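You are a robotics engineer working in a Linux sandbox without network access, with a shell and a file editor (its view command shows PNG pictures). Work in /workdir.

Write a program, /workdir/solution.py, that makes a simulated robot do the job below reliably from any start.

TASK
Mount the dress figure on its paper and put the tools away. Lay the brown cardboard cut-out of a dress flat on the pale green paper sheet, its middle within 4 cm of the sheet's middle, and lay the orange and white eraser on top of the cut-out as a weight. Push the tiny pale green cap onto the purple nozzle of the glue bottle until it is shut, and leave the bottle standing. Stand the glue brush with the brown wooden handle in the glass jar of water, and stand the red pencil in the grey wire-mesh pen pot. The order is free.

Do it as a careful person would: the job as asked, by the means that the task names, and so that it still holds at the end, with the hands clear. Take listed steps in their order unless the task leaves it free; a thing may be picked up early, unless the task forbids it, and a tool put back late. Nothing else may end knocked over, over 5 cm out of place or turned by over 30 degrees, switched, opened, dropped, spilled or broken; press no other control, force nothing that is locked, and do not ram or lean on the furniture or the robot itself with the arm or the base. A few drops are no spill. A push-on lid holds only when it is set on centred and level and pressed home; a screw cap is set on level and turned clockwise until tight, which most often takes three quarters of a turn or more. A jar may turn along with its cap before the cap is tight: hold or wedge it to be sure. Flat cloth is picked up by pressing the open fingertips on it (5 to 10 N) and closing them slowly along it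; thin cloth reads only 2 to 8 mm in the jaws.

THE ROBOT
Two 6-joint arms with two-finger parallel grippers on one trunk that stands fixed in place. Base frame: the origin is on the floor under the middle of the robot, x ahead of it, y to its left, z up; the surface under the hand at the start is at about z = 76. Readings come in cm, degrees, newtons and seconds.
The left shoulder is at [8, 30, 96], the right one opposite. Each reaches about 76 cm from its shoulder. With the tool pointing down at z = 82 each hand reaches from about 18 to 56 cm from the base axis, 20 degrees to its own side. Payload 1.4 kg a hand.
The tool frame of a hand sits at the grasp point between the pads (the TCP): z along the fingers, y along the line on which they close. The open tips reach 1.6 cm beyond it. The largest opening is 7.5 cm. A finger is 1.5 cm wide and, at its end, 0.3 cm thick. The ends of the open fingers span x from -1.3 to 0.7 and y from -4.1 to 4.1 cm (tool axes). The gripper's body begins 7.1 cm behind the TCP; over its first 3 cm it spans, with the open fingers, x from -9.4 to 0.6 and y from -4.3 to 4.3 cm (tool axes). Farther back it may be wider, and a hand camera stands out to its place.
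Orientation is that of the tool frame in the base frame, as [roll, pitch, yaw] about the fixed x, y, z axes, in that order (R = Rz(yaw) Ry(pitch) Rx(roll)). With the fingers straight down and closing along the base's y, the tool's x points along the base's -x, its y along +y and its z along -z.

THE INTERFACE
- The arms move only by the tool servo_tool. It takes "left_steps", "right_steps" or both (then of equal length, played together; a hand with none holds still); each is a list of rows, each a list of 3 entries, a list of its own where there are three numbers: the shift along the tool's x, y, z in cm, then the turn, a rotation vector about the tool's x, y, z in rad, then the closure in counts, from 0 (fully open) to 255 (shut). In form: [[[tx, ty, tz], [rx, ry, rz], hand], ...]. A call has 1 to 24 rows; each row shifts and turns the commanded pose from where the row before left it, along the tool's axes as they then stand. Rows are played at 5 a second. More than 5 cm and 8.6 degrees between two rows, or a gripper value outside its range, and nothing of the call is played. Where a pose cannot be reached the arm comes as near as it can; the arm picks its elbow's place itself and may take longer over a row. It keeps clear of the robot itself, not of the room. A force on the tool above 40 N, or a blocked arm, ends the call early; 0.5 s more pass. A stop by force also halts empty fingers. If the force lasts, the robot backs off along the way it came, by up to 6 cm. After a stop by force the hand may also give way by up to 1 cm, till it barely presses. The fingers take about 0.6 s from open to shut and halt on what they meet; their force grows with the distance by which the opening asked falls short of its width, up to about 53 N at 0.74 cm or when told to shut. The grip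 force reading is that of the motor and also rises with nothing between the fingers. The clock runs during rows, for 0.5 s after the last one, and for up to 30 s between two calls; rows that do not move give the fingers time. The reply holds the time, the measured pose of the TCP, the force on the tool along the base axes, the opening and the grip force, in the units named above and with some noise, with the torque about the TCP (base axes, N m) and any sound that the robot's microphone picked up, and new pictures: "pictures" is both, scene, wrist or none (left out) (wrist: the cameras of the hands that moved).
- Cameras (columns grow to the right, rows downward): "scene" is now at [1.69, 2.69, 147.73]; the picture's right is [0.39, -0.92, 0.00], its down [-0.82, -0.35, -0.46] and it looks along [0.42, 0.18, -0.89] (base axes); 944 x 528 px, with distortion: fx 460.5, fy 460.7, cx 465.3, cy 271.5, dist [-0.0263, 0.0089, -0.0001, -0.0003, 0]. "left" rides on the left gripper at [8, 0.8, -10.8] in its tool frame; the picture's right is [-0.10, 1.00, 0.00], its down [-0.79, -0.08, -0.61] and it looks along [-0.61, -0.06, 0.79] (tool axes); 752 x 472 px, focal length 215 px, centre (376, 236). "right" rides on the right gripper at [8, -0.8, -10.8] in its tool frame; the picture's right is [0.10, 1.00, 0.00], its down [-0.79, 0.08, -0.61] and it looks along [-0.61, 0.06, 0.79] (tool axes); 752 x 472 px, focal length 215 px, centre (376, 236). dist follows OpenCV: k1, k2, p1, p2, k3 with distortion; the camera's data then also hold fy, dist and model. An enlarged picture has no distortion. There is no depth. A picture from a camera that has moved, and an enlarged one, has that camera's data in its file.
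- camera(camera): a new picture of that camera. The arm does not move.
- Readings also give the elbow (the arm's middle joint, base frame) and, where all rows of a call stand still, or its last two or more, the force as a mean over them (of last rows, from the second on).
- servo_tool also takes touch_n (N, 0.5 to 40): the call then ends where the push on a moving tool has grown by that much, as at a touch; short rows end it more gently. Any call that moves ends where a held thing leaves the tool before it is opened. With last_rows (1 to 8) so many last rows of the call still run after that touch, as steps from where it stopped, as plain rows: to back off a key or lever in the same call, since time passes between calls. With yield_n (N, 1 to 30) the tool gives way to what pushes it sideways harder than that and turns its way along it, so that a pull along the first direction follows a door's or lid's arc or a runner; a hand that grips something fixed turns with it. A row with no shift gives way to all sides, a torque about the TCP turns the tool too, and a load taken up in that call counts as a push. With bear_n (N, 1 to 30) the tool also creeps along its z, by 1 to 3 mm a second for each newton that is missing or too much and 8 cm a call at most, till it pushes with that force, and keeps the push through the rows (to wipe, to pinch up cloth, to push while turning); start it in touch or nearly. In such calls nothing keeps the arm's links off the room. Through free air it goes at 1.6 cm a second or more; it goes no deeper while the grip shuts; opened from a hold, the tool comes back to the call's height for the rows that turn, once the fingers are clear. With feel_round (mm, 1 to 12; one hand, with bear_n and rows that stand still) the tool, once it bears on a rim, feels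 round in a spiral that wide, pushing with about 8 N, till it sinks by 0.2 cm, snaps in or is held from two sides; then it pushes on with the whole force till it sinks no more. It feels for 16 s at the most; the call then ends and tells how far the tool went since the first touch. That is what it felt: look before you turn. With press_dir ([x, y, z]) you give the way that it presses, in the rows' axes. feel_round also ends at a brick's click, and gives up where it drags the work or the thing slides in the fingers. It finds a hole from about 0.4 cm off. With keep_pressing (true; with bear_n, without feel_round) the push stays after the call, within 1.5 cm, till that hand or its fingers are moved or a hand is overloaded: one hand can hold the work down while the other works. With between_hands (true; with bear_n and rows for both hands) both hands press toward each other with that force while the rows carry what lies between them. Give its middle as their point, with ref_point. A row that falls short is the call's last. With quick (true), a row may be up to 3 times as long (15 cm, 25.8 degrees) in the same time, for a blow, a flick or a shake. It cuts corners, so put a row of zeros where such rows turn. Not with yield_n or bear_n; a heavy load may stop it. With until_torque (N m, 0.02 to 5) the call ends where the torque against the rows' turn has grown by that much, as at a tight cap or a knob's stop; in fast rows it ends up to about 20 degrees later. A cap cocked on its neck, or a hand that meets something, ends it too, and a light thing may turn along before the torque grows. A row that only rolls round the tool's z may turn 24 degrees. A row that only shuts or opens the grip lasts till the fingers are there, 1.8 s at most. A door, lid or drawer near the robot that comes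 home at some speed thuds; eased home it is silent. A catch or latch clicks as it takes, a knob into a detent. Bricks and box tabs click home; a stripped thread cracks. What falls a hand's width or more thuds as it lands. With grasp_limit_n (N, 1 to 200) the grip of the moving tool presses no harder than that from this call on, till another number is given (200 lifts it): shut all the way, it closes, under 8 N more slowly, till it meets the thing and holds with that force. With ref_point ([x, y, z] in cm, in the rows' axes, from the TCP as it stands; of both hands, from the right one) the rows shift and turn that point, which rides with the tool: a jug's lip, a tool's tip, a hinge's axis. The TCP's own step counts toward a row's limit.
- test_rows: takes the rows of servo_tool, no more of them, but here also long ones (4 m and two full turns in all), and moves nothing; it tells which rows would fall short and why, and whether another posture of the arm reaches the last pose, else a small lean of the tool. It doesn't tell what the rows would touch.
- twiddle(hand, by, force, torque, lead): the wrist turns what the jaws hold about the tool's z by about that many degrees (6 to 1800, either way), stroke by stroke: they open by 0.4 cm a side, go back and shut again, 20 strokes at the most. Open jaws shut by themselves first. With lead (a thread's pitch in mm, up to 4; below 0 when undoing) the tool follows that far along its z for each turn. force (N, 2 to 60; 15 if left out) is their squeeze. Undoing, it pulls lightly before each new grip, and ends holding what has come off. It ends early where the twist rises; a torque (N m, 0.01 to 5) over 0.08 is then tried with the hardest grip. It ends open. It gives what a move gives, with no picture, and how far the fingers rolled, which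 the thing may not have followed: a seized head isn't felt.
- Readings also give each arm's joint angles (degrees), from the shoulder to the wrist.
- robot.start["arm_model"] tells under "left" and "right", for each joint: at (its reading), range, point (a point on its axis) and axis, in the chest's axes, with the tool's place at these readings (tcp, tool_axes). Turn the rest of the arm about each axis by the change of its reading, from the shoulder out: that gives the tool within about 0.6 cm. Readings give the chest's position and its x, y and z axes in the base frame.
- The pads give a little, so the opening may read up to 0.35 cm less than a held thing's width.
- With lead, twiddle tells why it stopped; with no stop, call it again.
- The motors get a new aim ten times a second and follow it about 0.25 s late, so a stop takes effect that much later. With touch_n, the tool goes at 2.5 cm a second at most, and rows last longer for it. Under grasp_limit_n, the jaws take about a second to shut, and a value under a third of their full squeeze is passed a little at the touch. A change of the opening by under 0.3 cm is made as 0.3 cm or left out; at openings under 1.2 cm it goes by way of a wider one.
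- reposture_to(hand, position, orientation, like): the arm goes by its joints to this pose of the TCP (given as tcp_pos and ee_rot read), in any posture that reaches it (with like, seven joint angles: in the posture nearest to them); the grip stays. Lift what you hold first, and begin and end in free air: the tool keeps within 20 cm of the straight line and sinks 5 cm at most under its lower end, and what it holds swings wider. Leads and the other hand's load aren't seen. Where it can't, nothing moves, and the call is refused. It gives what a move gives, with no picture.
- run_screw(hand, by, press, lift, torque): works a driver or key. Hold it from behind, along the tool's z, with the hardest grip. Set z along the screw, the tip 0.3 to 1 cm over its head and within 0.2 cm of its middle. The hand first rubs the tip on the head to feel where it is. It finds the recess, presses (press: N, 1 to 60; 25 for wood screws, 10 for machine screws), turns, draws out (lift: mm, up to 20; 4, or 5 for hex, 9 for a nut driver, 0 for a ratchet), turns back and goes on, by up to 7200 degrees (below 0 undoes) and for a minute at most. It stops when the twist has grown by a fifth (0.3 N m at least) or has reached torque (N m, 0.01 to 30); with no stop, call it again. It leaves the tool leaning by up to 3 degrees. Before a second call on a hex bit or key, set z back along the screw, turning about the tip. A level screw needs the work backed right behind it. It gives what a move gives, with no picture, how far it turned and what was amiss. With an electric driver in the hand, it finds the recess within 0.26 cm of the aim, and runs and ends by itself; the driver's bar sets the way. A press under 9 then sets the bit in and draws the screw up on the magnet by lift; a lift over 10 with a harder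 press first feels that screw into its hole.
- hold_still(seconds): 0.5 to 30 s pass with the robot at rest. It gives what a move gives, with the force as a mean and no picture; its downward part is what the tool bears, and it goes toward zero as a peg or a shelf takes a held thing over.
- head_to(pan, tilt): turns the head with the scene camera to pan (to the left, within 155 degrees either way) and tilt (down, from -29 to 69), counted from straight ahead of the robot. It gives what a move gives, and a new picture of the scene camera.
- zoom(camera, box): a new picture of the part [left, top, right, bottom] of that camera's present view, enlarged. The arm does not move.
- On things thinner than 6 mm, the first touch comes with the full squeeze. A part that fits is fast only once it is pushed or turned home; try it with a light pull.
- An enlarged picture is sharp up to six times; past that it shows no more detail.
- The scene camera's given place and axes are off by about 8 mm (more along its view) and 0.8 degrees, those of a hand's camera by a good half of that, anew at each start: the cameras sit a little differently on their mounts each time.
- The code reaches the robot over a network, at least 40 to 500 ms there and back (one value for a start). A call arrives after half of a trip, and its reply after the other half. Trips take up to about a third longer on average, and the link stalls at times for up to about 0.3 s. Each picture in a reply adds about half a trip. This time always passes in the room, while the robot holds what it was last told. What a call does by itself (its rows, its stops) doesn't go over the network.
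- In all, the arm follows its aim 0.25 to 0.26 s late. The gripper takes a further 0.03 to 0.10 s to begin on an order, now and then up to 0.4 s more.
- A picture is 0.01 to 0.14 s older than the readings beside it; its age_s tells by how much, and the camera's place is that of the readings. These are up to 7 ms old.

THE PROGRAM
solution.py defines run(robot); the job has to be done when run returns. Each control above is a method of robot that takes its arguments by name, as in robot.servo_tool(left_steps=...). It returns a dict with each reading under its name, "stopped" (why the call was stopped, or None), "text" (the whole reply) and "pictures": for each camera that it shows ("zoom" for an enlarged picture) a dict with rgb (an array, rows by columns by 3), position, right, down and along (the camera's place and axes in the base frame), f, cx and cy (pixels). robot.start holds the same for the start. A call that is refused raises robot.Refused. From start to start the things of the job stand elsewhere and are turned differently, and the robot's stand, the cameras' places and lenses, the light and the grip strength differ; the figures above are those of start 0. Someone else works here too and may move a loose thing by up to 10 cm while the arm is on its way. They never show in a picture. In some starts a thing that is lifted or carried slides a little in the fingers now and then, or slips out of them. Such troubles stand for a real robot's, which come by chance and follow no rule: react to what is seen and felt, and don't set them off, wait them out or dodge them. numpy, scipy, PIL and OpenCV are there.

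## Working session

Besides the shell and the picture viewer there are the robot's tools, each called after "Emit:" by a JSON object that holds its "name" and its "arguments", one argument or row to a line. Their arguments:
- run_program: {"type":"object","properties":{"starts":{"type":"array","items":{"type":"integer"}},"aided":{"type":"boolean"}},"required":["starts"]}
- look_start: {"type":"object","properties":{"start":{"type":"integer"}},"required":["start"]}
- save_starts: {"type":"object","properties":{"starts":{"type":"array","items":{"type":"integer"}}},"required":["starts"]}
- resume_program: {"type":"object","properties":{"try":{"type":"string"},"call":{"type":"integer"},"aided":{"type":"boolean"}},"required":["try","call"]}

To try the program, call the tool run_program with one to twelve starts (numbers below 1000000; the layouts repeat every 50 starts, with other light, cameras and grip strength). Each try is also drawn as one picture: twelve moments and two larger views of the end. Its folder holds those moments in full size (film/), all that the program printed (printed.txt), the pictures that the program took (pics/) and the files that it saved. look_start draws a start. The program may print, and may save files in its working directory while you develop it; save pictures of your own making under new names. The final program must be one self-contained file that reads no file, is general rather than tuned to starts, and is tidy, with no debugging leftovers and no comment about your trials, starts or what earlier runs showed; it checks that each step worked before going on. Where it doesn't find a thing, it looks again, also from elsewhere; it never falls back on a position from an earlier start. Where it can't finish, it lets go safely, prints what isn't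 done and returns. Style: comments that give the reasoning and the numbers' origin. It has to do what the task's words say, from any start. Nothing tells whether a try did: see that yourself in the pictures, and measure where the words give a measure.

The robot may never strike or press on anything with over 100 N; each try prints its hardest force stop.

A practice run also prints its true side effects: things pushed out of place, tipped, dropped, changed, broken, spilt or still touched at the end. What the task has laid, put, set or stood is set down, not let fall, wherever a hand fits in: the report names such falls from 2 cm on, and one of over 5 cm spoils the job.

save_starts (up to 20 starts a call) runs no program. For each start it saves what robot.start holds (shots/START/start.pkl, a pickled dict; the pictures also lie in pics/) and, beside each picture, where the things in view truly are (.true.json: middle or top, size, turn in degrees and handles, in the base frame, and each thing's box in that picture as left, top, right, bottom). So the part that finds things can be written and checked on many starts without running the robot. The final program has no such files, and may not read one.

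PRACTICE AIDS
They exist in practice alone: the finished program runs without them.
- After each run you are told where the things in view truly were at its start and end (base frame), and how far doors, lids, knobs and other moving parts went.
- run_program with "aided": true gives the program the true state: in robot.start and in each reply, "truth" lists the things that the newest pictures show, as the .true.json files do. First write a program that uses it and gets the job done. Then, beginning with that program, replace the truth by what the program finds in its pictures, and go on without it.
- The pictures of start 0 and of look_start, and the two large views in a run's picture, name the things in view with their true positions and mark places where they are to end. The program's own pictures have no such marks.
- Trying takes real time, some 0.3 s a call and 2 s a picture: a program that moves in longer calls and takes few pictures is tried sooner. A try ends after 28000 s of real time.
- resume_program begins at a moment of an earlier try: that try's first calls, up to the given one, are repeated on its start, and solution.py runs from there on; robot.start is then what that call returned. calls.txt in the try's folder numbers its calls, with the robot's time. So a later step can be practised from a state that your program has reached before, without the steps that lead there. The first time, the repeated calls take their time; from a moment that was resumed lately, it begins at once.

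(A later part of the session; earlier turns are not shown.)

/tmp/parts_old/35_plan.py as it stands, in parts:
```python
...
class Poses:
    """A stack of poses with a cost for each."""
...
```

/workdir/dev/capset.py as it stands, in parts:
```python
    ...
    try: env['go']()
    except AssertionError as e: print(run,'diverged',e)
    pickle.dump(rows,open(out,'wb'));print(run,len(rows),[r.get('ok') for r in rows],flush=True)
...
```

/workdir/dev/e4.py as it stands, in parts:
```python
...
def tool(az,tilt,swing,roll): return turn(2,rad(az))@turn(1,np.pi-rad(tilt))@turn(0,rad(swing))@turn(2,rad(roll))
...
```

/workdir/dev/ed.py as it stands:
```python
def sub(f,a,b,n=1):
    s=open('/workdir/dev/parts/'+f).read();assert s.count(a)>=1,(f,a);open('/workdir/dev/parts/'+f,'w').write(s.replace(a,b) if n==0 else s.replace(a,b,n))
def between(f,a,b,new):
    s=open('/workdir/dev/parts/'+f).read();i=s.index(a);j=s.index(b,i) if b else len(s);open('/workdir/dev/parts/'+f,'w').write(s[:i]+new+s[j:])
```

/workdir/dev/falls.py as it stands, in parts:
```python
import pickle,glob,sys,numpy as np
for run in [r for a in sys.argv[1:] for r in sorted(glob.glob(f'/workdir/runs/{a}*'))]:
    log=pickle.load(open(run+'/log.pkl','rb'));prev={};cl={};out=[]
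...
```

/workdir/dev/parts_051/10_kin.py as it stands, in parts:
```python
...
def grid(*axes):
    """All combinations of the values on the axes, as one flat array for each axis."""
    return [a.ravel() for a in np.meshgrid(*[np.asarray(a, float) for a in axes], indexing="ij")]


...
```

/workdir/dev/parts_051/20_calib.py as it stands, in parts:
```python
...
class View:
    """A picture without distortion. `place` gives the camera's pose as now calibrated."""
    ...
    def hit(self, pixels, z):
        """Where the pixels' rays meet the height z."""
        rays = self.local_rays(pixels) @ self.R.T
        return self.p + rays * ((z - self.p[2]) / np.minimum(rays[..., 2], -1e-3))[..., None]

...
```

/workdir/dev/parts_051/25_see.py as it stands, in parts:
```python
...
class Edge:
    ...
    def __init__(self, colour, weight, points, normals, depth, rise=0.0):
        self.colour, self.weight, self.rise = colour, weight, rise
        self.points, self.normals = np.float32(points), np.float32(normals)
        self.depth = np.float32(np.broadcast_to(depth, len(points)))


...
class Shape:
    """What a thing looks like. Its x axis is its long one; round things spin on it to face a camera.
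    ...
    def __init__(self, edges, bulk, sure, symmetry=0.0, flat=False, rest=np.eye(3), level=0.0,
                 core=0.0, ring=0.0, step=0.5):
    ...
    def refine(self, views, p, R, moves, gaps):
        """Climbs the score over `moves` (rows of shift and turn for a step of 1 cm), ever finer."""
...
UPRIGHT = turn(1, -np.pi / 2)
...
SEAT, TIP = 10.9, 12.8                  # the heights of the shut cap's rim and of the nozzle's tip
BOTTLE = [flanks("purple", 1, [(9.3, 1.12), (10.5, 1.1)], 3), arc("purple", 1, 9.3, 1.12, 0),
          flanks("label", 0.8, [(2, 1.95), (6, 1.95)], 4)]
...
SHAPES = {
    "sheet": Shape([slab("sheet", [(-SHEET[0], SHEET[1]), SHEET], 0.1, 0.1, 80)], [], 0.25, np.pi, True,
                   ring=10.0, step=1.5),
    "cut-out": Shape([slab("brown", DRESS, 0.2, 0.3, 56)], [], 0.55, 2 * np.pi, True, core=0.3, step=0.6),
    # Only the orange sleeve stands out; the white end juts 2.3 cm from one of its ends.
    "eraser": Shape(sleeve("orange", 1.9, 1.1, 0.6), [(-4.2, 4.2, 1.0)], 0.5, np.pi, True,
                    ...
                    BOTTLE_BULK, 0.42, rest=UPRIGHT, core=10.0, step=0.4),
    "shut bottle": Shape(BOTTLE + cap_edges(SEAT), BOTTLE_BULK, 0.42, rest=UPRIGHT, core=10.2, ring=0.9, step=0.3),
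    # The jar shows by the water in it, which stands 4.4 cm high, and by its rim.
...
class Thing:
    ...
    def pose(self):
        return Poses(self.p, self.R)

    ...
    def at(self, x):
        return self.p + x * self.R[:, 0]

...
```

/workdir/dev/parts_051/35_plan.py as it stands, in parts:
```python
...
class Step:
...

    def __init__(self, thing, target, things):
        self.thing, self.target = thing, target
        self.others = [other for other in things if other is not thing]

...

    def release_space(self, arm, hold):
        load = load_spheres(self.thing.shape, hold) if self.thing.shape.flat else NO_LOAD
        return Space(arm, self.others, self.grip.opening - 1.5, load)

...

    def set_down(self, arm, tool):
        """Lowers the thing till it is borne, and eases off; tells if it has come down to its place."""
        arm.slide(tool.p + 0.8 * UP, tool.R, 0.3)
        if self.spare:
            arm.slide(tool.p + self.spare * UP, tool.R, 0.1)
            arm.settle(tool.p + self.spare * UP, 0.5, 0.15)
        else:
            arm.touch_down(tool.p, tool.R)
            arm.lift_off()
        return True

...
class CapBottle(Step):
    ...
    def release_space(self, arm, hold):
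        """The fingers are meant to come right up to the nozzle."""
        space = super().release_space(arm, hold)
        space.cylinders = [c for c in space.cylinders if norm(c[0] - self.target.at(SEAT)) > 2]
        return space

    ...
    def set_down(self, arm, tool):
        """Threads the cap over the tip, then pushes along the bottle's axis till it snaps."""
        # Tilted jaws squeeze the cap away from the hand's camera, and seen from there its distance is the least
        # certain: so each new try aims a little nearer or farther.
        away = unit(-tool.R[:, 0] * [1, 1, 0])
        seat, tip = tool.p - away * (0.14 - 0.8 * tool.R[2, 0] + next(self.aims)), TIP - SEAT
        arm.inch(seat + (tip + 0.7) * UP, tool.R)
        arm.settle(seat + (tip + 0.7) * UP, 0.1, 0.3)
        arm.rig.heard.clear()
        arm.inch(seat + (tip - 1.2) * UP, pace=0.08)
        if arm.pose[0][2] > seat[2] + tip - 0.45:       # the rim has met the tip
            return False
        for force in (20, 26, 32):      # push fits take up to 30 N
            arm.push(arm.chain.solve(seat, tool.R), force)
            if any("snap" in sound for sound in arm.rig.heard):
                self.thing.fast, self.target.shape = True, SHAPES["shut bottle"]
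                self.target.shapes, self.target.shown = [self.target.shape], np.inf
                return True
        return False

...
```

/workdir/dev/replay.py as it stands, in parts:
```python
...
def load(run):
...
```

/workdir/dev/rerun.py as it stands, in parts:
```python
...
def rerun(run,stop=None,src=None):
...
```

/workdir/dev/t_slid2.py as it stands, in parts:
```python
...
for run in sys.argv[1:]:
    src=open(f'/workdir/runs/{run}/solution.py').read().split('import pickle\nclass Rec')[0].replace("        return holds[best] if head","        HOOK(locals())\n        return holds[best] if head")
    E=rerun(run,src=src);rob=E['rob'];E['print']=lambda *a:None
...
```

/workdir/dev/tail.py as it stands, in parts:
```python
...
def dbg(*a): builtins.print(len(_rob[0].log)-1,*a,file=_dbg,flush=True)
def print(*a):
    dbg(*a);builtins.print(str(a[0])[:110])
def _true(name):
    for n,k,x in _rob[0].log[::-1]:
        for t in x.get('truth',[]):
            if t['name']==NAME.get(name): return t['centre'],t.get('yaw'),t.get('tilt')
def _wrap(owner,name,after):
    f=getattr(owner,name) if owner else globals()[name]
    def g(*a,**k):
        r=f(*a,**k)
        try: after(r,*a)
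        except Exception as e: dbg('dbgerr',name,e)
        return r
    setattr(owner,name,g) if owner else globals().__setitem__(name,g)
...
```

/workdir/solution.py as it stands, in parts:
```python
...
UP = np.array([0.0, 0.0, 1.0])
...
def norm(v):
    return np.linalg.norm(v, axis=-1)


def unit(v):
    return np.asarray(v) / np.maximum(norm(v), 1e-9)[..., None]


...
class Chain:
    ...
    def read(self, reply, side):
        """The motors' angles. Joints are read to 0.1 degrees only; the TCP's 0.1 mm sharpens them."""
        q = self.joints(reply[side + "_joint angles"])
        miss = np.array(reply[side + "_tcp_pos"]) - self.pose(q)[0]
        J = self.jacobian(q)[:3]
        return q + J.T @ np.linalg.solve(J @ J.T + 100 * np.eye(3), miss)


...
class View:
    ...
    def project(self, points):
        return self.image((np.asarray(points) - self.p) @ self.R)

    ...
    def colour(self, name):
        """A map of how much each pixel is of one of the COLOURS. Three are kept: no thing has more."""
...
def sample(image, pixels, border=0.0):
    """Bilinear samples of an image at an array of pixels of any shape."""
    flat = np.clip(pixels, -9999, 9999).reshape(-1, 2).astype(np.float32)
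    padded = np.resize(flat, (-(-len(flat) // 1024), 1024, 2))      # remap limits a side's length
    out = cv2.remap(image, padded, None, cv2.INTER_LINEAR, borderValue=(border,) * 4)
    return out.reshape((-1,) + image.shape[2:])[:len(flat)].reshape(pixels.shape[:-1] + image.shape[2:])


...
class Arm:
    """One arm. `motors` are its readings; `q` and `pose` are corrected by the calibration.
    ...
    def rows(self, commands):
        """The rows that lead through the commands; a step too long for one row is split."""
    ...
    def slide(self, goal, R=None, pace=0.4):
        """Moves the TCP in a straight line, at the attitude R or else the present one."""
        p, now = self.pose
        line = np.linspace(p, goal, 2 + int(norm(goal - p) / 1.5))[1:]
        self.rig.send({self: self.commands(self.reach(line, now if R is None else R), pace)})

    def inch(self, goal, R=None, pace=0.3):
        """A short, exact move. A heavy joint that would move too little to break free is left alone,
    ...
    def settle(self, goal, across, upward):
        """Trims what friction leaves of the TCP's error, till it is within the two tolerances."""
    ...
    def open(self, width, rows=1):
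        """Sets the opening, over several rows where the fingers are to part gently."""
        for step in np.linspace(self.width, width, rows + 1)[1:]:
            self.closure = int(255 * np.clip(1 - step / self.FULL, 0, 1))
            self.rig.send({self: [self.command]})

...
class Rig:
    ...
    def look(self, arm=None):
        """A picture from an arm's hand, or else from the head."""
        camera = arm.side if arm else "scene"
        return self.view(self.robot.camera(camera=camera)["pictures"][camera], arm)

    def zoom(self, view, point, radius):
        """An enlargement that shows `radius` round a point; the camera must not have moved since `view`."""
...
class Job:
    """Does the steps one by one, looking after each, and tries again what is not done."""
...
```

View /tmp/m529.png

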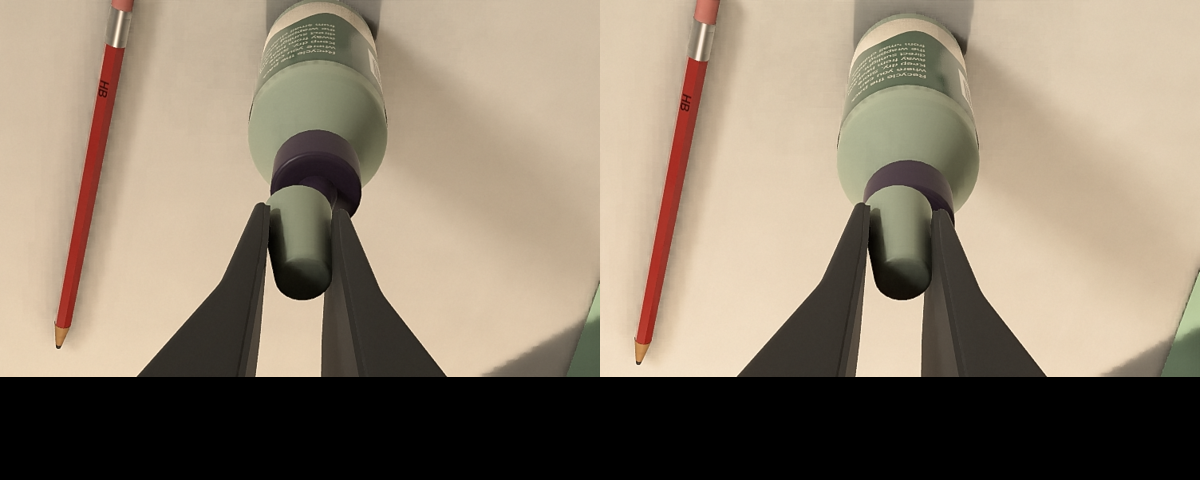

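```bash
cd /workdir; cat dev/ed.py; cat > /tmp/e.py <<'E'
exec(open('/workdir/dev/ed.py').read())
s=open('dev/parts/35_plan.py').read()
a=s.index('    def __init__(self, thing, target, things):\n        super().__init__(thing, target, things)\n        self.aims');b=s.index('    def release_space(self, arm, hold):\n        """The fingers are meant')
s=s[:a]+s[b:]
a=s.index('    def set_down(self, arm, tool):\n        """Threads the cap');b=s.index('        for force in (20, 26, 32):')
s=s[:a]+'''    def misfit(self, arm, tool, height):
        """How far the cap, its rim at this height, is off the nozzle's axis, and how much of that the camera sees.

        Sideways the jaws have centred it. On the camera's side, its rim is where the purple ends.
        """
        view, collar = arm.rig.zoom(arm.rig.look(arm), self.target.at(SEAT), 4), SHAPES["collar"]
        axis = collar.refine([view], self.target.p, UPRIGHT, collar.slides, [0.5, 0.25, 0.12])[0] + height * UP
        toward, x = unit((view.p - axis) * [1, 1, 0]), np.arange(-2, 2.5, 0.04)
        purple = ndimage.median_filter(sample(view.colour("purple"), view.project(axis + np.outer(x, toward))), 5)
        side = np.cross(UP, toward)
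        aside = (arm.pose[0] - tool.p + self.target.p - axis) @ side
        ahead = x[purple > 0.5].min(initial=x[-1]) - np.sqrt(max(0.75**2 - aside**2, 0))
        return ahead * toward + aside * side, np.hypot(ahead * unit(view.p - axis)[2], aside)

    def thread(self, arm, tool, seat):
        """Lowers the cap lightly over the nozzle; returns None if it is on, and else how far off it is.

        Its own radius and the nozzle's keep a cap that has gone beside it 1.2 cm off.
        """
        tip = seat + (TIP - SEAT) * UP
        arm.inch(tip + 0.7 * UP, tool.R)
        arm.settle(tip + 0.7 * UP, 0.1, 0.3)
        for depth, least in ((1.2, 0.45), (2.4, 0.95)):
            arm.inch(tip - depth * UP, pace=0.08)
            if arm.pose[0][2] > tip[2] - least:         # the rim has met the tip
                return self.misfit(arm, tool, TIP)[0]
        off, seen = self.misfit(arm, tool, SEAT + 0.3)
        return off if seen > 0.6 else None

    def set_down(self, arm, tool):
        """Threads the cap on, then pushes along the bottle's axis till it snaps. A push beside it would fell it."""
        # The jaws squeeze the cap away from the hand's camera, the more so when they are tilted.
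        seat = tool.p + unit(tool.R[:, 0] * [1, 1, 0]) * (0.14 - 0.8 * tool.R[2, 0])
        arm.rig.heard.clear()
        for _ in range(3):
            off = self.thread(arm, tool, seat)
            if off is None:
                break
            arm.slide(arm.pose[0] * [1, 1, 0] + (seat[2] + TIP - SEAT + 0.9) * UP, tool.R, 0.15)
            seat = seat - off / max(norm(off) / 0.8, 1)         # any more is the light bottle giving way
        else:
            return False
'''+s[b:]
open('dev/parts/35_plan.py','w').write(s)
sub('dev/parts/25_see.py','''    "shut bottle": Shape(''','''    "collar": Shape(BOTTLE[:2], [], 0.42, rest=UPRIGHT),
    "shut bottle": Shape(''')
E
python3 /tmp/e.py 2>&1 | tail -3; git diff --stat 2>/dev/null | tail -1; diff <(cat dev/parts/*.py) dev/final_051.py | grep -c '^[<>]'
cat > dev/cap_hook.py <<'E'

_init=Job.__init__
def _i(s,r):
    _init(s,r);s.steps=s.steps[2:3]
Job.__init__=_i
def _mis(r,s,arm,tool,h):
    a=unit(tool.R[:,0]*[1,1,0]);A=np.array([a,np.cross(UP,a),UP]);c,b=_true('cap'),_true('bottle')
    dbg('   MISFIT',h,(A@r[0])[:2],round(float(r[1]),2),'true',A@(np.array(c[0])-np.array(b[0])*[1,1,0]-[0,0,77.15]),'tilts',c[2],b[2],'bel z',round(float(arm.pose[0][2]-tool.p[2]+SEAT),2),s.thing.fast or any(arm.rig.heard))
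_wrap(CapBottle,'misfit',_mis)
_sd=CapBottle.set_down
def _sd2(s,arm,tool):
    a=unit(tool.R[:,0]*[1,1,0]);b=np.cross(UP,a);th=CapBottle.thread;push=Arm.push
    class Stop(Exception): pass
    def nopush(*a): raise Stop
    if not hasattr(s,'tested'):
        s.tested=1;dbg('TILT',round(float(np.degrees(np.arcsin(tool.R[2,0])))))
        for e in ([0,0],[.65,0],[-.65,0],[.35,.5],[1.05,0],[-1.05,0],[0,-1.0]):
            dbg('  inject',e);Arm.push=nopush
            CapBottle.thread=lambda s,arm,tool,seat:th(s,arm,tool,seat+e[0]*a+e[1]*b)
            try: _sd(s,arm,tool);dbg('  GAVE UP')
            except Stop: pass
            Arm.push,CapBottle.thread=push,th
            if any('snap' in x for x in arm.rig.heard): dbg('  SNAPPED EARLY');s.thing.fast=True;s.target.shape=SHAPES['shut bottle'];s.target.shapes=[s.target.shape];return True
            arm.slide(arm.pose[0]*[1,1,0]+(tool.p[2]+3.0)*UP,tool.R,0.15)
    return _sd(s,arm,tool)
CapBottle.set_down=_sd2
E
sh dev/build.sh; cat dev/cap_hook.py >> solution.py
```

```text
def sub(f,a,b,n=1):
    s=open('/workdir/dev/parts/'+f).read();assert s.count(a)>=1,(f,a);open('/workdir/dev/parts/'+f,'w').write(s.replace(a,b) if n==0 else s.replace(a,b,n))
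def between(f,a,b,new):
    s=open('/workdir/dev/parts/'+f).read();i=s.index(a);j=s.index(b,i) if b else len(s);open('/workdir/dev/parts/'+f,'w').write(s[:i]+new+s[j:])
        ^^^^^^^^^^^^^^^^^^^^^^^^^
  File "<string>", line 2, in sub
FileNotFoundError: [Errno 2] No such file or directory: '/workdir/dev/parts/dev/parts/25_see.py'
52
```

```bash
cd /workdir; python3 - <<'E'
exec(open('/workdir/dev/ed.py').read())
sub('25_see.py','''    "shut bottle": Shape(''','''    "collar": Shape(BOTTLE[:2], [], 0.42, rest=UPRIGHT),
    "shut bottle": Shape(''')
E
sh dev/build.sh; cat dev/cap_hook.py >> solution.py; python3 -c "import ast;ast.parse(open('solution.py').read())"; grep -c collar solution.py
```

```text
4
```

Emit:
{"name": "run_program", "arguments": {
  "starts": [29,46,14],
  "aided": true
}}

```text
start 29: the program ran to its end; ended at 212 s after 127 calls; force stops 0; side effects: none; picture: runs/057_start29/film.png
truly, at the start (base frame, cm): cardboard dress cut-out middle [21.9, -42.9, 76.2], turned -147.0 degrees; green paper sheet middle [12.0, -21.9, 76.2], its own corners [[14.6, -3.9, 76.1], [-5.7, -25.4, 77.0], [9.6, -39.7, 77.4], [29.9, -18.4, 76.1]], 100% lying open; eraser middle [40.4, -49.0, 76.6], turned -130.0 degrees; glue bottle middle [37.8, -8.1, 82.4], turned -159.0 degrees; glue brush middle [59.8, 1.2, 76.6], turned 61.0 degrees; brush water jar middle [32.0, -26.7, 80.4], turned -57.0 degrees; pencil middle [39.7, 2.6, 76.4], turned 120.0 degrees; pen pot middle [43.7, -36.1, 80.9], turned 39.0 degrees; glue bottle cap middle [30.4, -9.2, 77.1], turned -135.0 degrees; cardboard base middle [63.5, 28.2, 76.5], turned -45.0 degrees; photo frame middle [70.1, -25.5, 76.5], turned -135.0 degrees; masking tape roll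 middle [67.2, -10.6, 76.9], turned -135.0 degrees; printer print key middle [77.2, -47.7, 79.1], slid to -0.0 (shut 0.0, open 0.2); printer cord middle [71.1, -58.9, 76.5]; ruler middle [29.3, -71.8, 76.1], turned -136.0 degrees; lake photo middle [79.9, 14.1, 76.1], its own corners [[78.0, 19.6, 76.0], [74.1, 14.6, 76.0], [81.8, 8.6, 76.0], [85.7, 13.7, 76.0]], 100% lying open
truly, at the end (base frame, cm): cardboard dress cut-out middle [21.9, -42.9, 76.2], turned -147.0 degrees; green paper sheet middle [12.0, -21.9, 76.2], its own corners [[14.6, -3.9, 76.1], [-5.7, -25.4, 77.0], [9.6, -39.7, 77.4], [29.9, -18.4, 76.1]], 100% lying open; eraser middle [40.4, -49.0, 76.6], turned -130.0 degrees; glue bottle middle [37.8, -8.2, 82.4], turned -159.0 degrees; glue brush middle [59.8, 1.2, 76.6], turned 61.0 degrees; brush water jar middle [32.0, -26.7, 80.4], turned -57.0 degrees; pencil middle [39.7, 2.6, 76.4], turned 120.0 degrees; pen pot middle [43.7, -36.1, 80.9], turned 39.0 degrees; rolled paper rose middle [4.2, -71.4, 76.6], turned -135.0 degrees; rolled paper rose middle [-1.1, -67.5, 76.6], turned -135.0 degrees; wooden star middle [9.8, -76.5, 76.2], turned -125.0 degrees; ruler middle [29.3, -71.8, 76.1], turned -136.0 degrees; rolled paper rose middle [-0.7, -73.5, 76.6], turned -135.0 degrees; wooden heart middle [14.6, -80.5, 76.2], turned -115.0 degrees; wooden star middle [4.9, -79.4, 76.2], turned -95.0 degrees; hot glue gun middle [34.3, -83.1, 82.0], turned 45.0 degrees
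truly, parts that move: printer print key slides from 0 (shut) to 2 (open) mm: -0 at the start, -0 to -0 on the way, -0 at the end; printer power key slides from 0 (shut) to 2 (open) mm: -0 at the start, -0 to -0 on the way, -0 at the end; printer lid turns from 0 (shut) to 105 (open) degrees: -0 at the start, -0 to -0 on the way, -0 at the end; glue gun switch slides from 0 (shut) to 7 (open) mm: 0 at the start, 0 to 0 on the way, 0 at the end; glue gun stand turns from 0 (shut) to 95 (open) degrees: 0.2 at the start, 0.2 to 0.2 on the way, 0.2 at the end
Done: all five steps are checked.

start 46: the program ran to its end; ended at 240 s after 147 calls; force stops 0; side effects: none; picture: runs/057_start46/film.png
truly, at the start (base frame, cm): cardboard dress cut-out middle [49.4, -28.0, 76.2], turned 39.0 degrees; green paper sheet middle [29.0, -12.0, 76.2], its own corners [[18.1, 2.6, 76.1], [18.9, -27.0, 77.0], [39.9, -26.3, 77.4], [39.1, 3.1, 76.1]], 100% lying open; eraser middle [59.0, -5.9, 76.6], turned 76.0 degrees; glue bottle middle [54.3, 7.5, 82.4], turned -11.0 degrees; glue brush middle [31.1, 37.5, 76.6], turned 169.0 degrees; brush water jar middle [47.4, -1.4, 80.4], turned -178.0 degrees; pencil middle [30.1, 23.9, 76.4], turned 165.0 degrees; pen pot middle [56.5, 20.5, 80.9], turned -18.0 degrees; masking tape roll middle [60.0, 35.0, 76.9], turned -90.0 degrees; glue bottle cap middle [33.0, 10.0, 77.1], turned -90.0 degrees; rolled paper rose middle [52.0, -53.5, 76.6], turned -90.0 degrees; rolled paper rose middle [58.5, -52.5, 76.6], turned -90.0 degrees; cardboard base middle [29.9, 59.8, 76.5], turned 0.0 degrees; rolled paper rose middle [56.5, -57.5, 76.6], turned -90.0 degrees; photo frame middle [72.6, 26.6, 76.5],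 turned -90.0 degrees; lake photo middle [51.5, 61.5, 76.1], its own corners [[46.3, 64.1, 76.0], [47.1, 57.7, 76.0], [56.7, 58.9, 76.0], [55.9, 65.3, 76.0]], 100% lying open
truly, at the end (base frame, cm): cardboard dress cut-out middle [49.4, -28.0, 76.2], turned 39.0 degrees; green paper sheet middle [29.0, -12.0, 76.2], its own corners [[18.1, 2.6, 76.1], [18.9, -27.0, 77.0], [39.9, -26.3, 77.4], [39.1, 3.1, 76.1]], 100% lying open; eraser middle [59.0, -5.9, 76.6], turned 76.0 degrees; glue bottle middle [54.2, 7.5, 82.4], turned -12.0 degrees; glue brush middle [31.1, 37.5, 76.6], turned 169.0 degrees; brush water jar middle [47.4, -1.4, 80.4], turned -178.0 degrees; pencil middle [30.1, 23.9, 76.4], turned 165.0 degrees; pen pot middle [56.5, 20.5, 80.9], turned -18.0 degrees; cardboard base middle [29.9, 59.8, 76.5], turned 0.0 degrees; lake photo middle [51.5, 61.5, 76.1], its own corners [[46.3, 64.1, 76.0], [47.1, 57.7, 76.0], [56.7, 58.9, 76.0], [55.9, 65.3, 76.0]], 100% lying open
truly, parts that move: glue gun stand turns from 0 (shut) to 95 (open) degrees: 0.2 at the start, 0.2 to 0.2 on the way, 0.2 at the end; printer power key slides from 0 (shut) to 2 (open) mm: -0 at the start, -0 to -0 on the way, -0 at the end; printer print key slides from 0 (shut) to 2 (open) mm: -0 at the start, -0 to -0 on the way, -0 at the end
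Done: all five steps are checked.

start 14: the program ran to its end; ended at 257 s after 160 calls; force stops 0; side effects: none; picture: runs/057_start14/film.png
truly, at the start (base frame, cm): cardboard dress cut-out middle [56.6, -26.8, 76.2], turned -51.0 degrees; green paper sheet middle [34.0, -12.0, 76.2], its own corners [[23.1, 2.6, 76.1], [23.9, -27.0, 77.0], [44.9, -26.3, 77.4], [44.1, 3.1, 76.1]], 100% lying open; eraser middle [66.7, -11.0, 76.6], turned 1.0 degrees; glue bottle middle [48.0, -1.1, 82.4], turned -132.0 degrees; glue brush middle [33.4, 29.4, 76.6], turned 158.0 degrees; brush water jar middle [53.3, 8.2, 80.4], turned 119.0 degrees; pencil middle [36.7, 16.2, 76.4], turned 0.0 degrees; pen pot middle [55.4, 20.0, 80.9], turned 63.0 degrees; glue bottle cap middle [38.0, 10.0, 77.1], turned -90.0 degrees; masking tape roll middle [65.0, 35.0, 76.9], turned -90.0 degrees; rolled paper rose middle [57.0, -53.5, 76.6], turned -90.0 degrees; cardboard base middle [34.9, 59.8, 76.5], turned 0.0 degrees; rolled paper rose middle [63.5, -52.5, 76.6], turned -90.0 degrees; rolled paper rose middle [61.5, -57.5, 76.6], turned -90.0 degrees; lake photo middle [56.5, 61.5, 76.1], its own corners [[51.3, 64.1, 76.0], [52.1, 57.7, 76.0], [61.7, 58.9, 76.0], [60.9, 65.3, 76.0]], 100% lying open; photo frame middle [77.6, 26.6, 76.5], turned -90.0 degrees
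truly, at the end (base frame, cm): cardboard dress cut-out middle [56.6, -26.8, 76.2], turned -51.0 degrees; green paper sheet middle [34.0, -12.0, 76.2], its own corners [[23.1, 2.6, 76.1], [23.9, -27.0, 77.0], [44.9, -26.3, 77.4], [44.1, 3.1, 76.1]], 100% lying open; eraser middle [66.7, -11.0, 76.6], turned 1.0 degrees; glue bottle middle [48.1, -1.0, 82.4], turned -132.0 degrees; glue brush middle [33.4, 29.4, 76.6], turned 158.0 degrees; brush water jar middle [53.3, 8.2, 80.4], turned 119.0 degrees; pencil middle [36.7, 16.2, 76.4], turned 0.0 degrees; pen pot middle [55.4, 20.0, 80.9], turned 63.0 degrees; cardboard base middle [34.9, 59.8, 76.5], turned 0.0 degrees
truly, parts that move: glue gun switch slides from 0 (shut) to 7 (open) mm: 0 at the start, 0 to 0 on the way, 0 at the end; glue gun stand turns from 0 (shut) to 95 (open) degrees: 0.2 at the start, 0.2 to 0.2 on the way, 0.2 at the end
Done: all five steps are checked.
```

```bash
cd /workdir; for d in runs/057*; do echo $d; grep -E "TILT|inject|MISFIT|GAVE|SNAP|NOT DOWN|dbgerr|Looking" $d/debug.txt | cut -d' ' -f2- | sed 's/  */ /g' | cut -c1-130; done
```

```text
runs/057_start14
TILT 10
 inject [0, 0]
 MISFIT 11.200000000000001 [0.29 0.04] 0.27 true [ 0.08 -0.12 11.05] tilts 1 2 bel z 11.02 False
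 inject [0.65, 0]
 MISFIT 12.8 [1.12 0.01] 1.03 true [ 1.08 -0.19 12.85] tilts 1 3 bel z 12.74 False
 MISFIT 11.200000000000001 [0.32 0.08] 0.31 true [ 0.08 -0.12 11.05] tilts 2 1 bel z 11.01 False
 inject [-0.65, 0]
 MISFIT 11.200000000000001 [0.2 0.09] 0.2 true [-0.02 -0.1 11.05] tilts 1 1 bel z 10.94 False
 inject [0.35, 0.5]
 MISFIT 12.8 [1. 0.57] 1.06 true [ 0.84 0.16 12.85] tilts 1 4 bel z 12.73 False
 MISFIT 11.200000000000001 [0.36 0.07] 0.34 true [ 0.1 -0.02 11.05] tilts 2 1 bel z 10.99 False
 inject [1.05, 0]
 MISFIT 11.200000000000001 [-0.94 0.06] 0.84 true [ 1.32 -0.03 10.75] tilts 2 1 bel z 10.77 False
 MISFIT 11.200000000000001 [ 1.89 -0.28] 1.61 true [ 2. -0.15 10.45] tilts 3 0 bel z 10.45 False
 MISFIT 11.200000000000001 [-0.43 0.09] 0.39 true [ 1.41 -0.04 10.75] tilts 2 1 bel z 10.73 False
 inject [-1.05, 0]
 MISFIT 11.200000000000001 [-1.18 -0.11] 1.12 true [-0.96 -0.24 10.85] tilts 3 2 bel z 10.83 False
 MISFIT 11.200000000000001 [0.33 0.01] 0.31 true [ 0.08 -0.12 11.05] tilts 2 1 bel z 10.98 False
 inject [0, -1.0]
 MISFIT 11.200000000000001 [-0.61 -1.25] 1.37 true [ 0.38 -1.29 10.75] tilts 1 0 bel z 10.8 False
 MISFIT 12.8 [ 0.97 -0.34] 0.95 true [ 0.72 -0.53 12.75] tilts 1 2 bel z 12.73 False
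 MISFIT 11.200000000000001 [0.29 0.04] 0.27 true [ 0.1 -0.02 11.05] tilts 2 1 bel z 10.96 False
 MISFIT 11.200000000000001 [0.29 0. ] 0.27 true [ 0.2 -0.03 11.05] tilts 1 2 bel z 11.02 False
runs/057_start29
TILT 0
 inject [0, 0]
 MISFIT 11.200000000000001 [0.33 0.03] 0.28 true [ 0.06 -0.08 11.05] tilts 4 1 bel z 10.84 False
 inject [0.65, 0]
 MISFIT 12.8 [1.17 0.01] 0.96 true [ 0.86 0.07 12.75] tilts 4 2 bel z 12.49 False
 MISFIT 11.200000000000001 [ 0.37 -0.01] 0.31 true [ 0.08 0.06 11.05] tilts 4 1 bel z 10.81 False
 inject [-0.65, 0]
 MISFIT 11.200000000000001 [0.33 0. ] 0.28 true [ 0. 0. 11.05] tilts 4 1 bel z 10.81 False
 inject [0.35, 0.5]
 MISFIT 12.8 [0.82 0.61] 0.9 true [ 0.63 0.65 12.75] tilts 4 2 bel z 12.56 False
 MISFIT 11.200000000000001 [ 0.33 -0.02] 0.28 true [ 0.14 -0.01 10.95] tilts 4 1 bel z 10.78 False
 inject [1.05, 0]
 MISFIT 11.200000000000001 [1.74 0.34] 1.37 true [ 1.28 0.03 10.75] tilts 4 0 bel z 10.55 False
 MISFIT 11.200000000000001 [0.37 0.01] 0.31 true [ 0.14 -0.01 11.05] tilts 5 2 bel z 10.82 False
 inject [-1.05, 0]
 MISFIT 11.200000000000001 [-1.63 -0.11] 1.42 true [-1.01 -0.19 10.85] tilts 5 0 bel z 10.64 False
 MISFIT 11.200000000000001 [0.33 0. ] 0.28 true [ 0. 0. 11.05] tilts 4 0 bel z 10.78 False
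 inject [0, -1.0]
 MISFIT 11.200000000000001 [-1.18 -1.24] 1.62 true [ 0.03 -1.28 10.85] tilts 3 1 bel z 10.63 False
 MISFIT 12.8 [ 0.96 -0.39] 0.89 true [ 0.76 -0.28 12.75] tilts 4 2 bel z 12.5 False
 MISFIT 11.200000000000001 [ 0.37 -0.05] 0.32 true [ 0. 0. 10.95] tilts 5 0 bel z 10.79 False
 MISFIT 11.200000000000001 [0.37 0.01] 0.31 true [ 0.22 0.05 11.05] tilts 4 1 bel z 10.81 False
runs/057_start46
TILT -30
 inject [0, 0]
 MISFIT 11.200000000000001 [ 0.73 -0.02] 0.37 true [-0.07 -0.19 11.05] tilts 1 1 bel z 10.86 False
 inject [0.65, 0]
 MISFIT 12.8 [1.01 0. ] 0.5 true [ 0.47 -0.17 12.85] tilts 0 4 bel z 12.68 False
 MISFIT 11.200000000000001 [ 0.69 -0.05] 0.34 true [-0.13 -0.06 11.05] tilts 2 2 bel z 10.9 False
 inject [-0.65, 0]
 MISFIT 11.200000000000001 [ 0.57 -0.06] 0.28 true [-0.38 -0.18 11.05] tilts 1 4 bel z 10.98 False
 inject [0.35, 0.5]
 MISFIT 12.8 [0.67 0.45] 0.56 true [ 0.14 0.38 12.85] tilts 1 3 bel z 12.67 False
 MISFIT 11.200000000000001 [ 0.53 -0. ] 0.26 true [-0.16 -0.15 11.05] tilts 1 2 bel z 10.9 False
 inject [1.05, 0]
 MISFIT 11.200000000000001 [1.77 0.12] 0.84 true [ 1.2 0.1 10.85] tilts 1 1 bel z 10.72 False
 MISFIT 12.8 [ 0.89 -0.1 ] 0.41 true [ 0.21 -0.29 12.85] tilts 2 5 bel z 12.65 False
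 MISFIT 12.8 [-0.33 -0.22] 0.29 true [-0.64 -0.3 12.85] tilts 1 3 bel z 12.7 False
 NOT DOWN cap [ 0.88 -0.35 2.93]
 GAVE UP
 inject [-1.05, 0]
 MISFIT 12.8 [-0.53 -0.2 ] 0.36 true [-0.96 -0.29 12.85] tilts 1 3 bel z 12.7 False
 MISFIT 11.200000000000001 [0.57 0.01] 0.29 true [-0.26 -0.12 11.05] tilts 1 2 bel z 10.94 False
 inject [0, -1.0]
 MISFIT 11.200000000000001 [-0.68 -1.17] 1.28 true [ 0.07 -1.3 10.85] tilts 2 1 bel z 10.73 False
 MISFIT 12.8 [ 0.88 -0.38] 0.52 true [ 0.34 -0.55 12.85] tilts 2 3 bel z 12.68 False
 MISFIT 11.200000000000001 [ 0.69 -0.09] 0.34 true [-0.13 -0.06 11.05] tilts 0 2 bel z 10.92 False
 MISFIT 11.200000000000001 [ 0.69 -0.03] 0.35 true [-0.13 -0.06 11.05] tilts 1 0 bel z 10.9 False
```

```bash
cd /workdir; cat > dev/misset.py <<'E'
import sys,pickle,os,numpy as np
sys.path.insert(0,'/workdir/dev');from rerun import *
os.makedirs('/workdir/dev/misset',exist_ok=True)
for d in sys.argv[1:]:
    run=os.path.basename(d);s=open(d+'/solution.py').read()
    src=s.split('import pickle\nclass Rec')[0]
    if '_sd2' in s: src+='\ndef dbg(*a):pass\ndef _wrap(*a):pass\n'+s[s.index('_init=Job.__init__'):]
    env=rerun(run,src=src);rob,job=env['rob'],env['job'];rows=[];last={};env['print']=lambda *a:None
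    def true(name,i):
        for n,k,x in rob.log[:i+1][::-1]:
            for t in x.get('truth',[]):
                if t['name']==name: return t
    z0=env['Rig'].zoom
    def zoom(s,view,*a):
        v=z0(s,view,*a);last['zoom']=dict(rgb=v.rgb,f=v.f,c=v.c,p=v.p,R=v.R,white=v.white);return v
    env['Rig'].zoom=zoom;m0=env['CapBottle'].misfit
    def mis(s,arm,tool,h):
        r=m0(s,arm,tool,h);rows.append(dict(run=run,zoom=last['zoom'],pose=arm.pose,tool=(tool.p,tool.R),target=s.target.p,h=h,cap=true('glue bottle cap',rob.i),bottle=true('glue bottle',rob.i),r=r));return r
    env['CapBottle'].misfit=mis
    try: env['go']()
    except AssertionError as e: print('diverged',e)
    pickle.dump(rows,open(f'/workdir/dev/misset/{run}.pkl','wb'));print(run,len(rows))
E
ls -d runs/057* | xargs -P2 -n1 env OMP_NUM_THREADS=1 python3 dev/misset.py; cat > /tmp/v.py <<'E'
import pickle,cv2,numpy as np
L=lambda n:pickle.load(open(f'/workdir/dev/misset/057_start{n}.pkl','rb'))
a,b,c=L(14),L(29),L(46)
T=[]
for t,r in [('on',a[0]),('tip+',a[1]),('+1.3',a[6]),('+2',a[7]),('+1.4',a[8]),('-1',a[9]),('side',a[11]),('on',b[0]),('+1.3',b[6]),('on',c[0]),('tip+.2',c[7]),('tip-',c[8])]:
    im=cv2.resize(r['zoom']['rgb'][50:430,186:566,::-1],(300,300));cv2.putText(im,r['run'][-2:]+' '+t,(3,18),0,0.6,(0,0,255),2);T.append(im)
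cv2.imwrite('/tmp/v.png',np.vstack([np.hstack(T[i:i+4]) for i in range(0,len(T),4)]))
E
python3 /tmp/v.py
```

```text
057_start14 15
057_start29 14
057_start46 15
```

View /tmp/v.png

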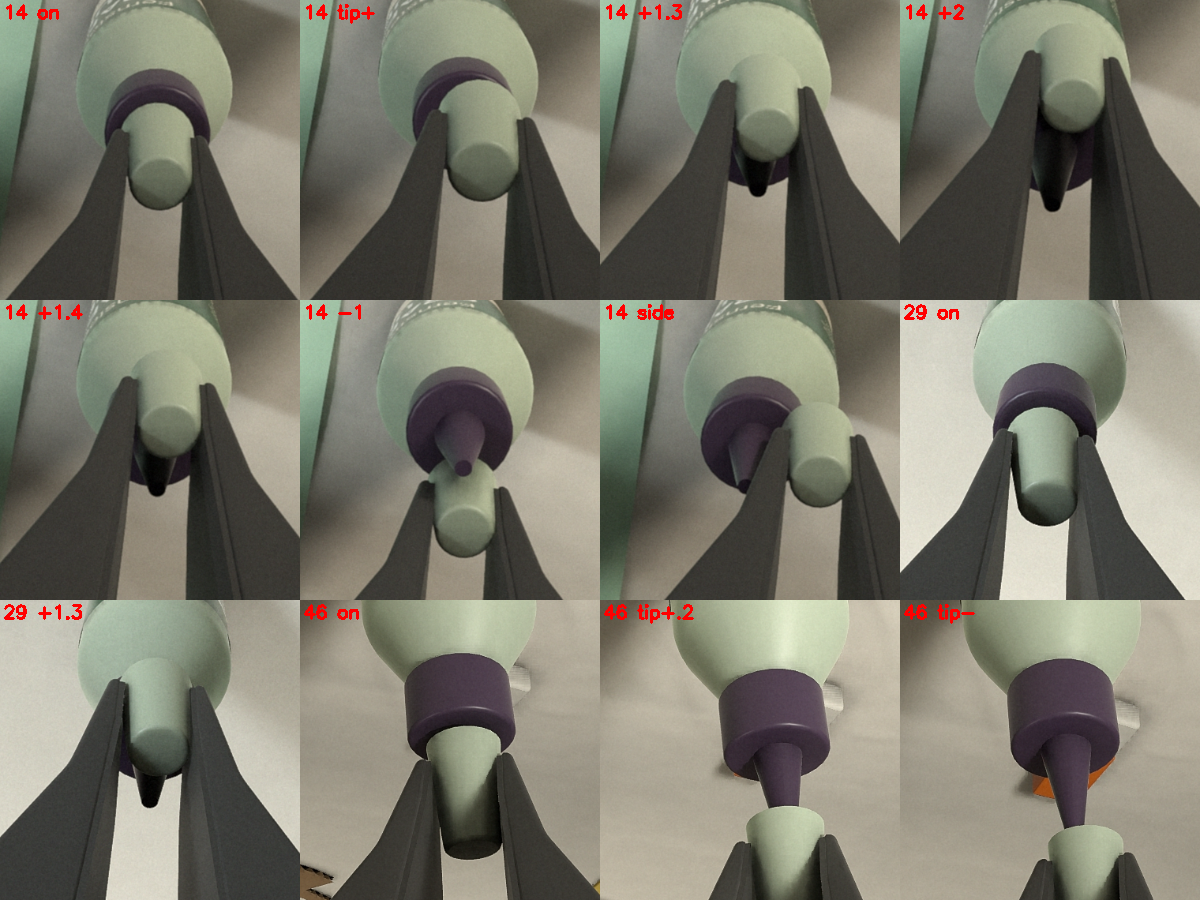

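```bash
cd /workdir; python3 - <<'E'
exec(open('/workdir/dev/ed.py').read())
sub('25_see.py','''    "collar": Shape(BOTTLE[:2], [], 0.42, rest=UPRIGHT),\n''','')
between('35_plan.py','    def misfit(self','    def thread(self','''    def misfit(self, arm, tool, height):
        """How far the cap, its rim at this height, is off the nozzle's axis, and how much of that the camera sees.

        The purple that shows before the cap tells it: by its middle, and by its length down to the collar's edge.
        """
        foot = (arm.pose[0] - tool.p) * [1, 1, 0] + self.target.p
        view, cap = arm.rig.zoom(arm.rig.look(arm), foot + SEAT * UP, 4), foot + height * UP
        toward, steep = unit((view.p - cap) * [1, 1, 0]), unit(view.p - cap)[2]
        side, step = np.cross(UP, toward), 0.05
        x, y = grid(0.75 + np.arange(-1.2, 4.5, step) / steep, np.arange(-2.5, 2.5, step))
        purple = sample(view.colour("purple"), view.project(cap + np.outer(x, toward) + np.outer(y, side))) > 0.5
        aside = -y[purple].sum() / max(purple.sum(), 1)
        edge = (view.hit(view.project(foot + 1.12 * toward + 9.3 * UP), cap[2]) - cap) @ toward
        short = (edge - 0.75) * steep - step * np.sum(purple & (np.abs(y + aside) < step / 2))
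        short *= abs(aside) < 0.75      # else the cap is not before the nozzle at all
        return short / steep * toward + aside * side, np.hypot(short, aside)

''')
E
cat > dev/t_mis.py <<'E'
import glob,pickle,types
exec(''.join(open(f).read() for f in sorted(glob.glob('/workdir/dev/parts/*.py'))))
np.set_printoptions(suppress=True,precision=2,linewidth=200)
N=types.SimpleNamespace;import sys
on=[]
for f in sorted(glob.glob('/workdir/dev/misset/'+(sys.argv[1] if sys.argv[1:] else '')+'*')):
  for r in pickle.load(open(f,'rb')):
    z=r['zoom'];v=View(dict(rgb=z['rgb'],f=z['f'][0],cx=z['c'][0],cy=z['c'][1]),lambda v:(z['p'],z['R']),white=z['white'])
    arm=N(pose=r['pose'],rig=N(zoom=lambda *a:v,look=lambda *a:v));s=N(target=N(p=r['target']));tool=Poses(*r['tool'])
    off,seen=CapBottle.misfit(s,arm,tool,TIP if r['h']>12 else 11.05)
    a=unit(tool.R[:,0]*[1,1,0]);A=np.array([a,np.cross(UP,a),UP]);t=A@(np.array(r['cap']['centre'])-np.array(r['bottle']['centre'])*[1,1,0]-[0,0,77.15])
    if r['h']<12 and norm(t[:2])<0.6: on.append((r['run'][-2:],*(A@off)[:2],seen))
    else: print(r['run'][-2:],'tip' if r['h']>12 else 'low',(A@off)[:2],round(seen,2),'true',t,r['bottle']['tilt'])
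for n in sorted({o[0] for o in on}):
    o=np.array([x[1:] for x in on if x[0]==n]);print('ON',n,len(o),o.min(0),o.max(0))
E
python3 dev/t_mis.py
```

```text
14 tip [ 0.92 -0.33] 0.93 true [ 1.08 -0.19 12.85] 3
14 tip [0.64 0.66] 0.88 true [ 0.84  0.16 12.85] 4
14 low [0.88 0.13] 0.82 true [ 1.32 -0.03 10.75] 1
14 low [0.92 0.14] 0.85 true [ 2.   -0.15 10.45] 0
14 low [0.88 0.12] 0.82 true [ 1.41 -0.04 10.75] 1
14 low [-1.21 -0.11] 1.11 true [-0.96 -0.24 10.85] 2
14 low [ 0.19 -1.48] 1.49 true [ 0.38 -1.29 10.75] 0
14 tip [ 0.45 -0.6 ] 0.74 true [ 0.72 -0.53 12.75] 2
29 tip [0.83 0.  ] 0.71 true [ 0.86  0.07 12.75] 2
29 tip [0.28 0.6 ] 0.64 true [ 0.63  0.65 12.75] 2
29 low [1.17 0.05] 1.0 true [ 1.28  0.03 10.75] 0
29 low [-1.71 -0.14] 1.44 true [-1.01 -0.19 10.85] 0
29 low [ 0.11 -1.41] 1.41 true [ 0.03 -1.28 10.85] 1
29 tip [ 0.63 -0.44] 0.7 true [ 0.76 -0.28 12.75] 2
46 tip [0.59 0.03] 0.31 true [ 0.47 -0.17 12.85] 4
46 tip [0.42 0.39] 0.46 true [ 0.14  0.38 12.85] 3
46 low [1.58 0.35] 0.92 true [ 1.2   0.1  10.85] 1
46 tip [ 0.49 -0.05] 0.24 true [ 0.21 -0.29 12.85] 5
46 tip [-0.22 -0.15] 0.2 true [-0.64 -0.3  12.85] 3
46 tip [-0.51 -0.12] 0.29 true [-0.96 -0.29 12.85] 3
46 low [-0.08 -1.32] 1.33 true [ 0.07 -1.3  10.85] 1
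46 tip [ 0.48 -0.25] 0.33 true [ 0.34 -0.55 12.85] 3
ON 14 7 [0.16 0.03 0.2 ] [0.48 0.18 0.45]
ON 29 8 [ 0.15 -0.06  0.13] [0.28 0.   0.24]
ON 46 7 [ 0.19 -0.05  0.1 ] [0.38 0.06 0.2 ]
```

```bash
cd /workdir; python3 - <<'E'
exec(open('/workdir/dev/ed.py').read())
sub('35_plan.py','''        side, step = np.cross(UP, toward), 0.05
''','''        side, step = np.cross(UP, toward), 0.05
        if not 0.35 < steep < 0.95 or toward @ tool.R[:, 0] < 0:
            return np.zeros(3), 0.0     # a hand that has stood a fallen cap up may not see the collar so
''')
sub('35_plan.py','self.misfit(arm, tool, SEAT + 0.3)','self.misfit(arm, tool, SEAT + 0.15)')
E
sed -i 's/for e in (.*):$/for e in ([0,0],[1.05,0],[-.85,.3],[.3,-.9]):/' dev/cap_hook.py; grep -n "for e in" dev/cap_hook.py; sh dev/build.sh; cat dev/cap_hook.py >> solution.py
```

```text
17:        for e in ([0,0],[1.05,0],[-.85,.3],[.3,-.9]):
```

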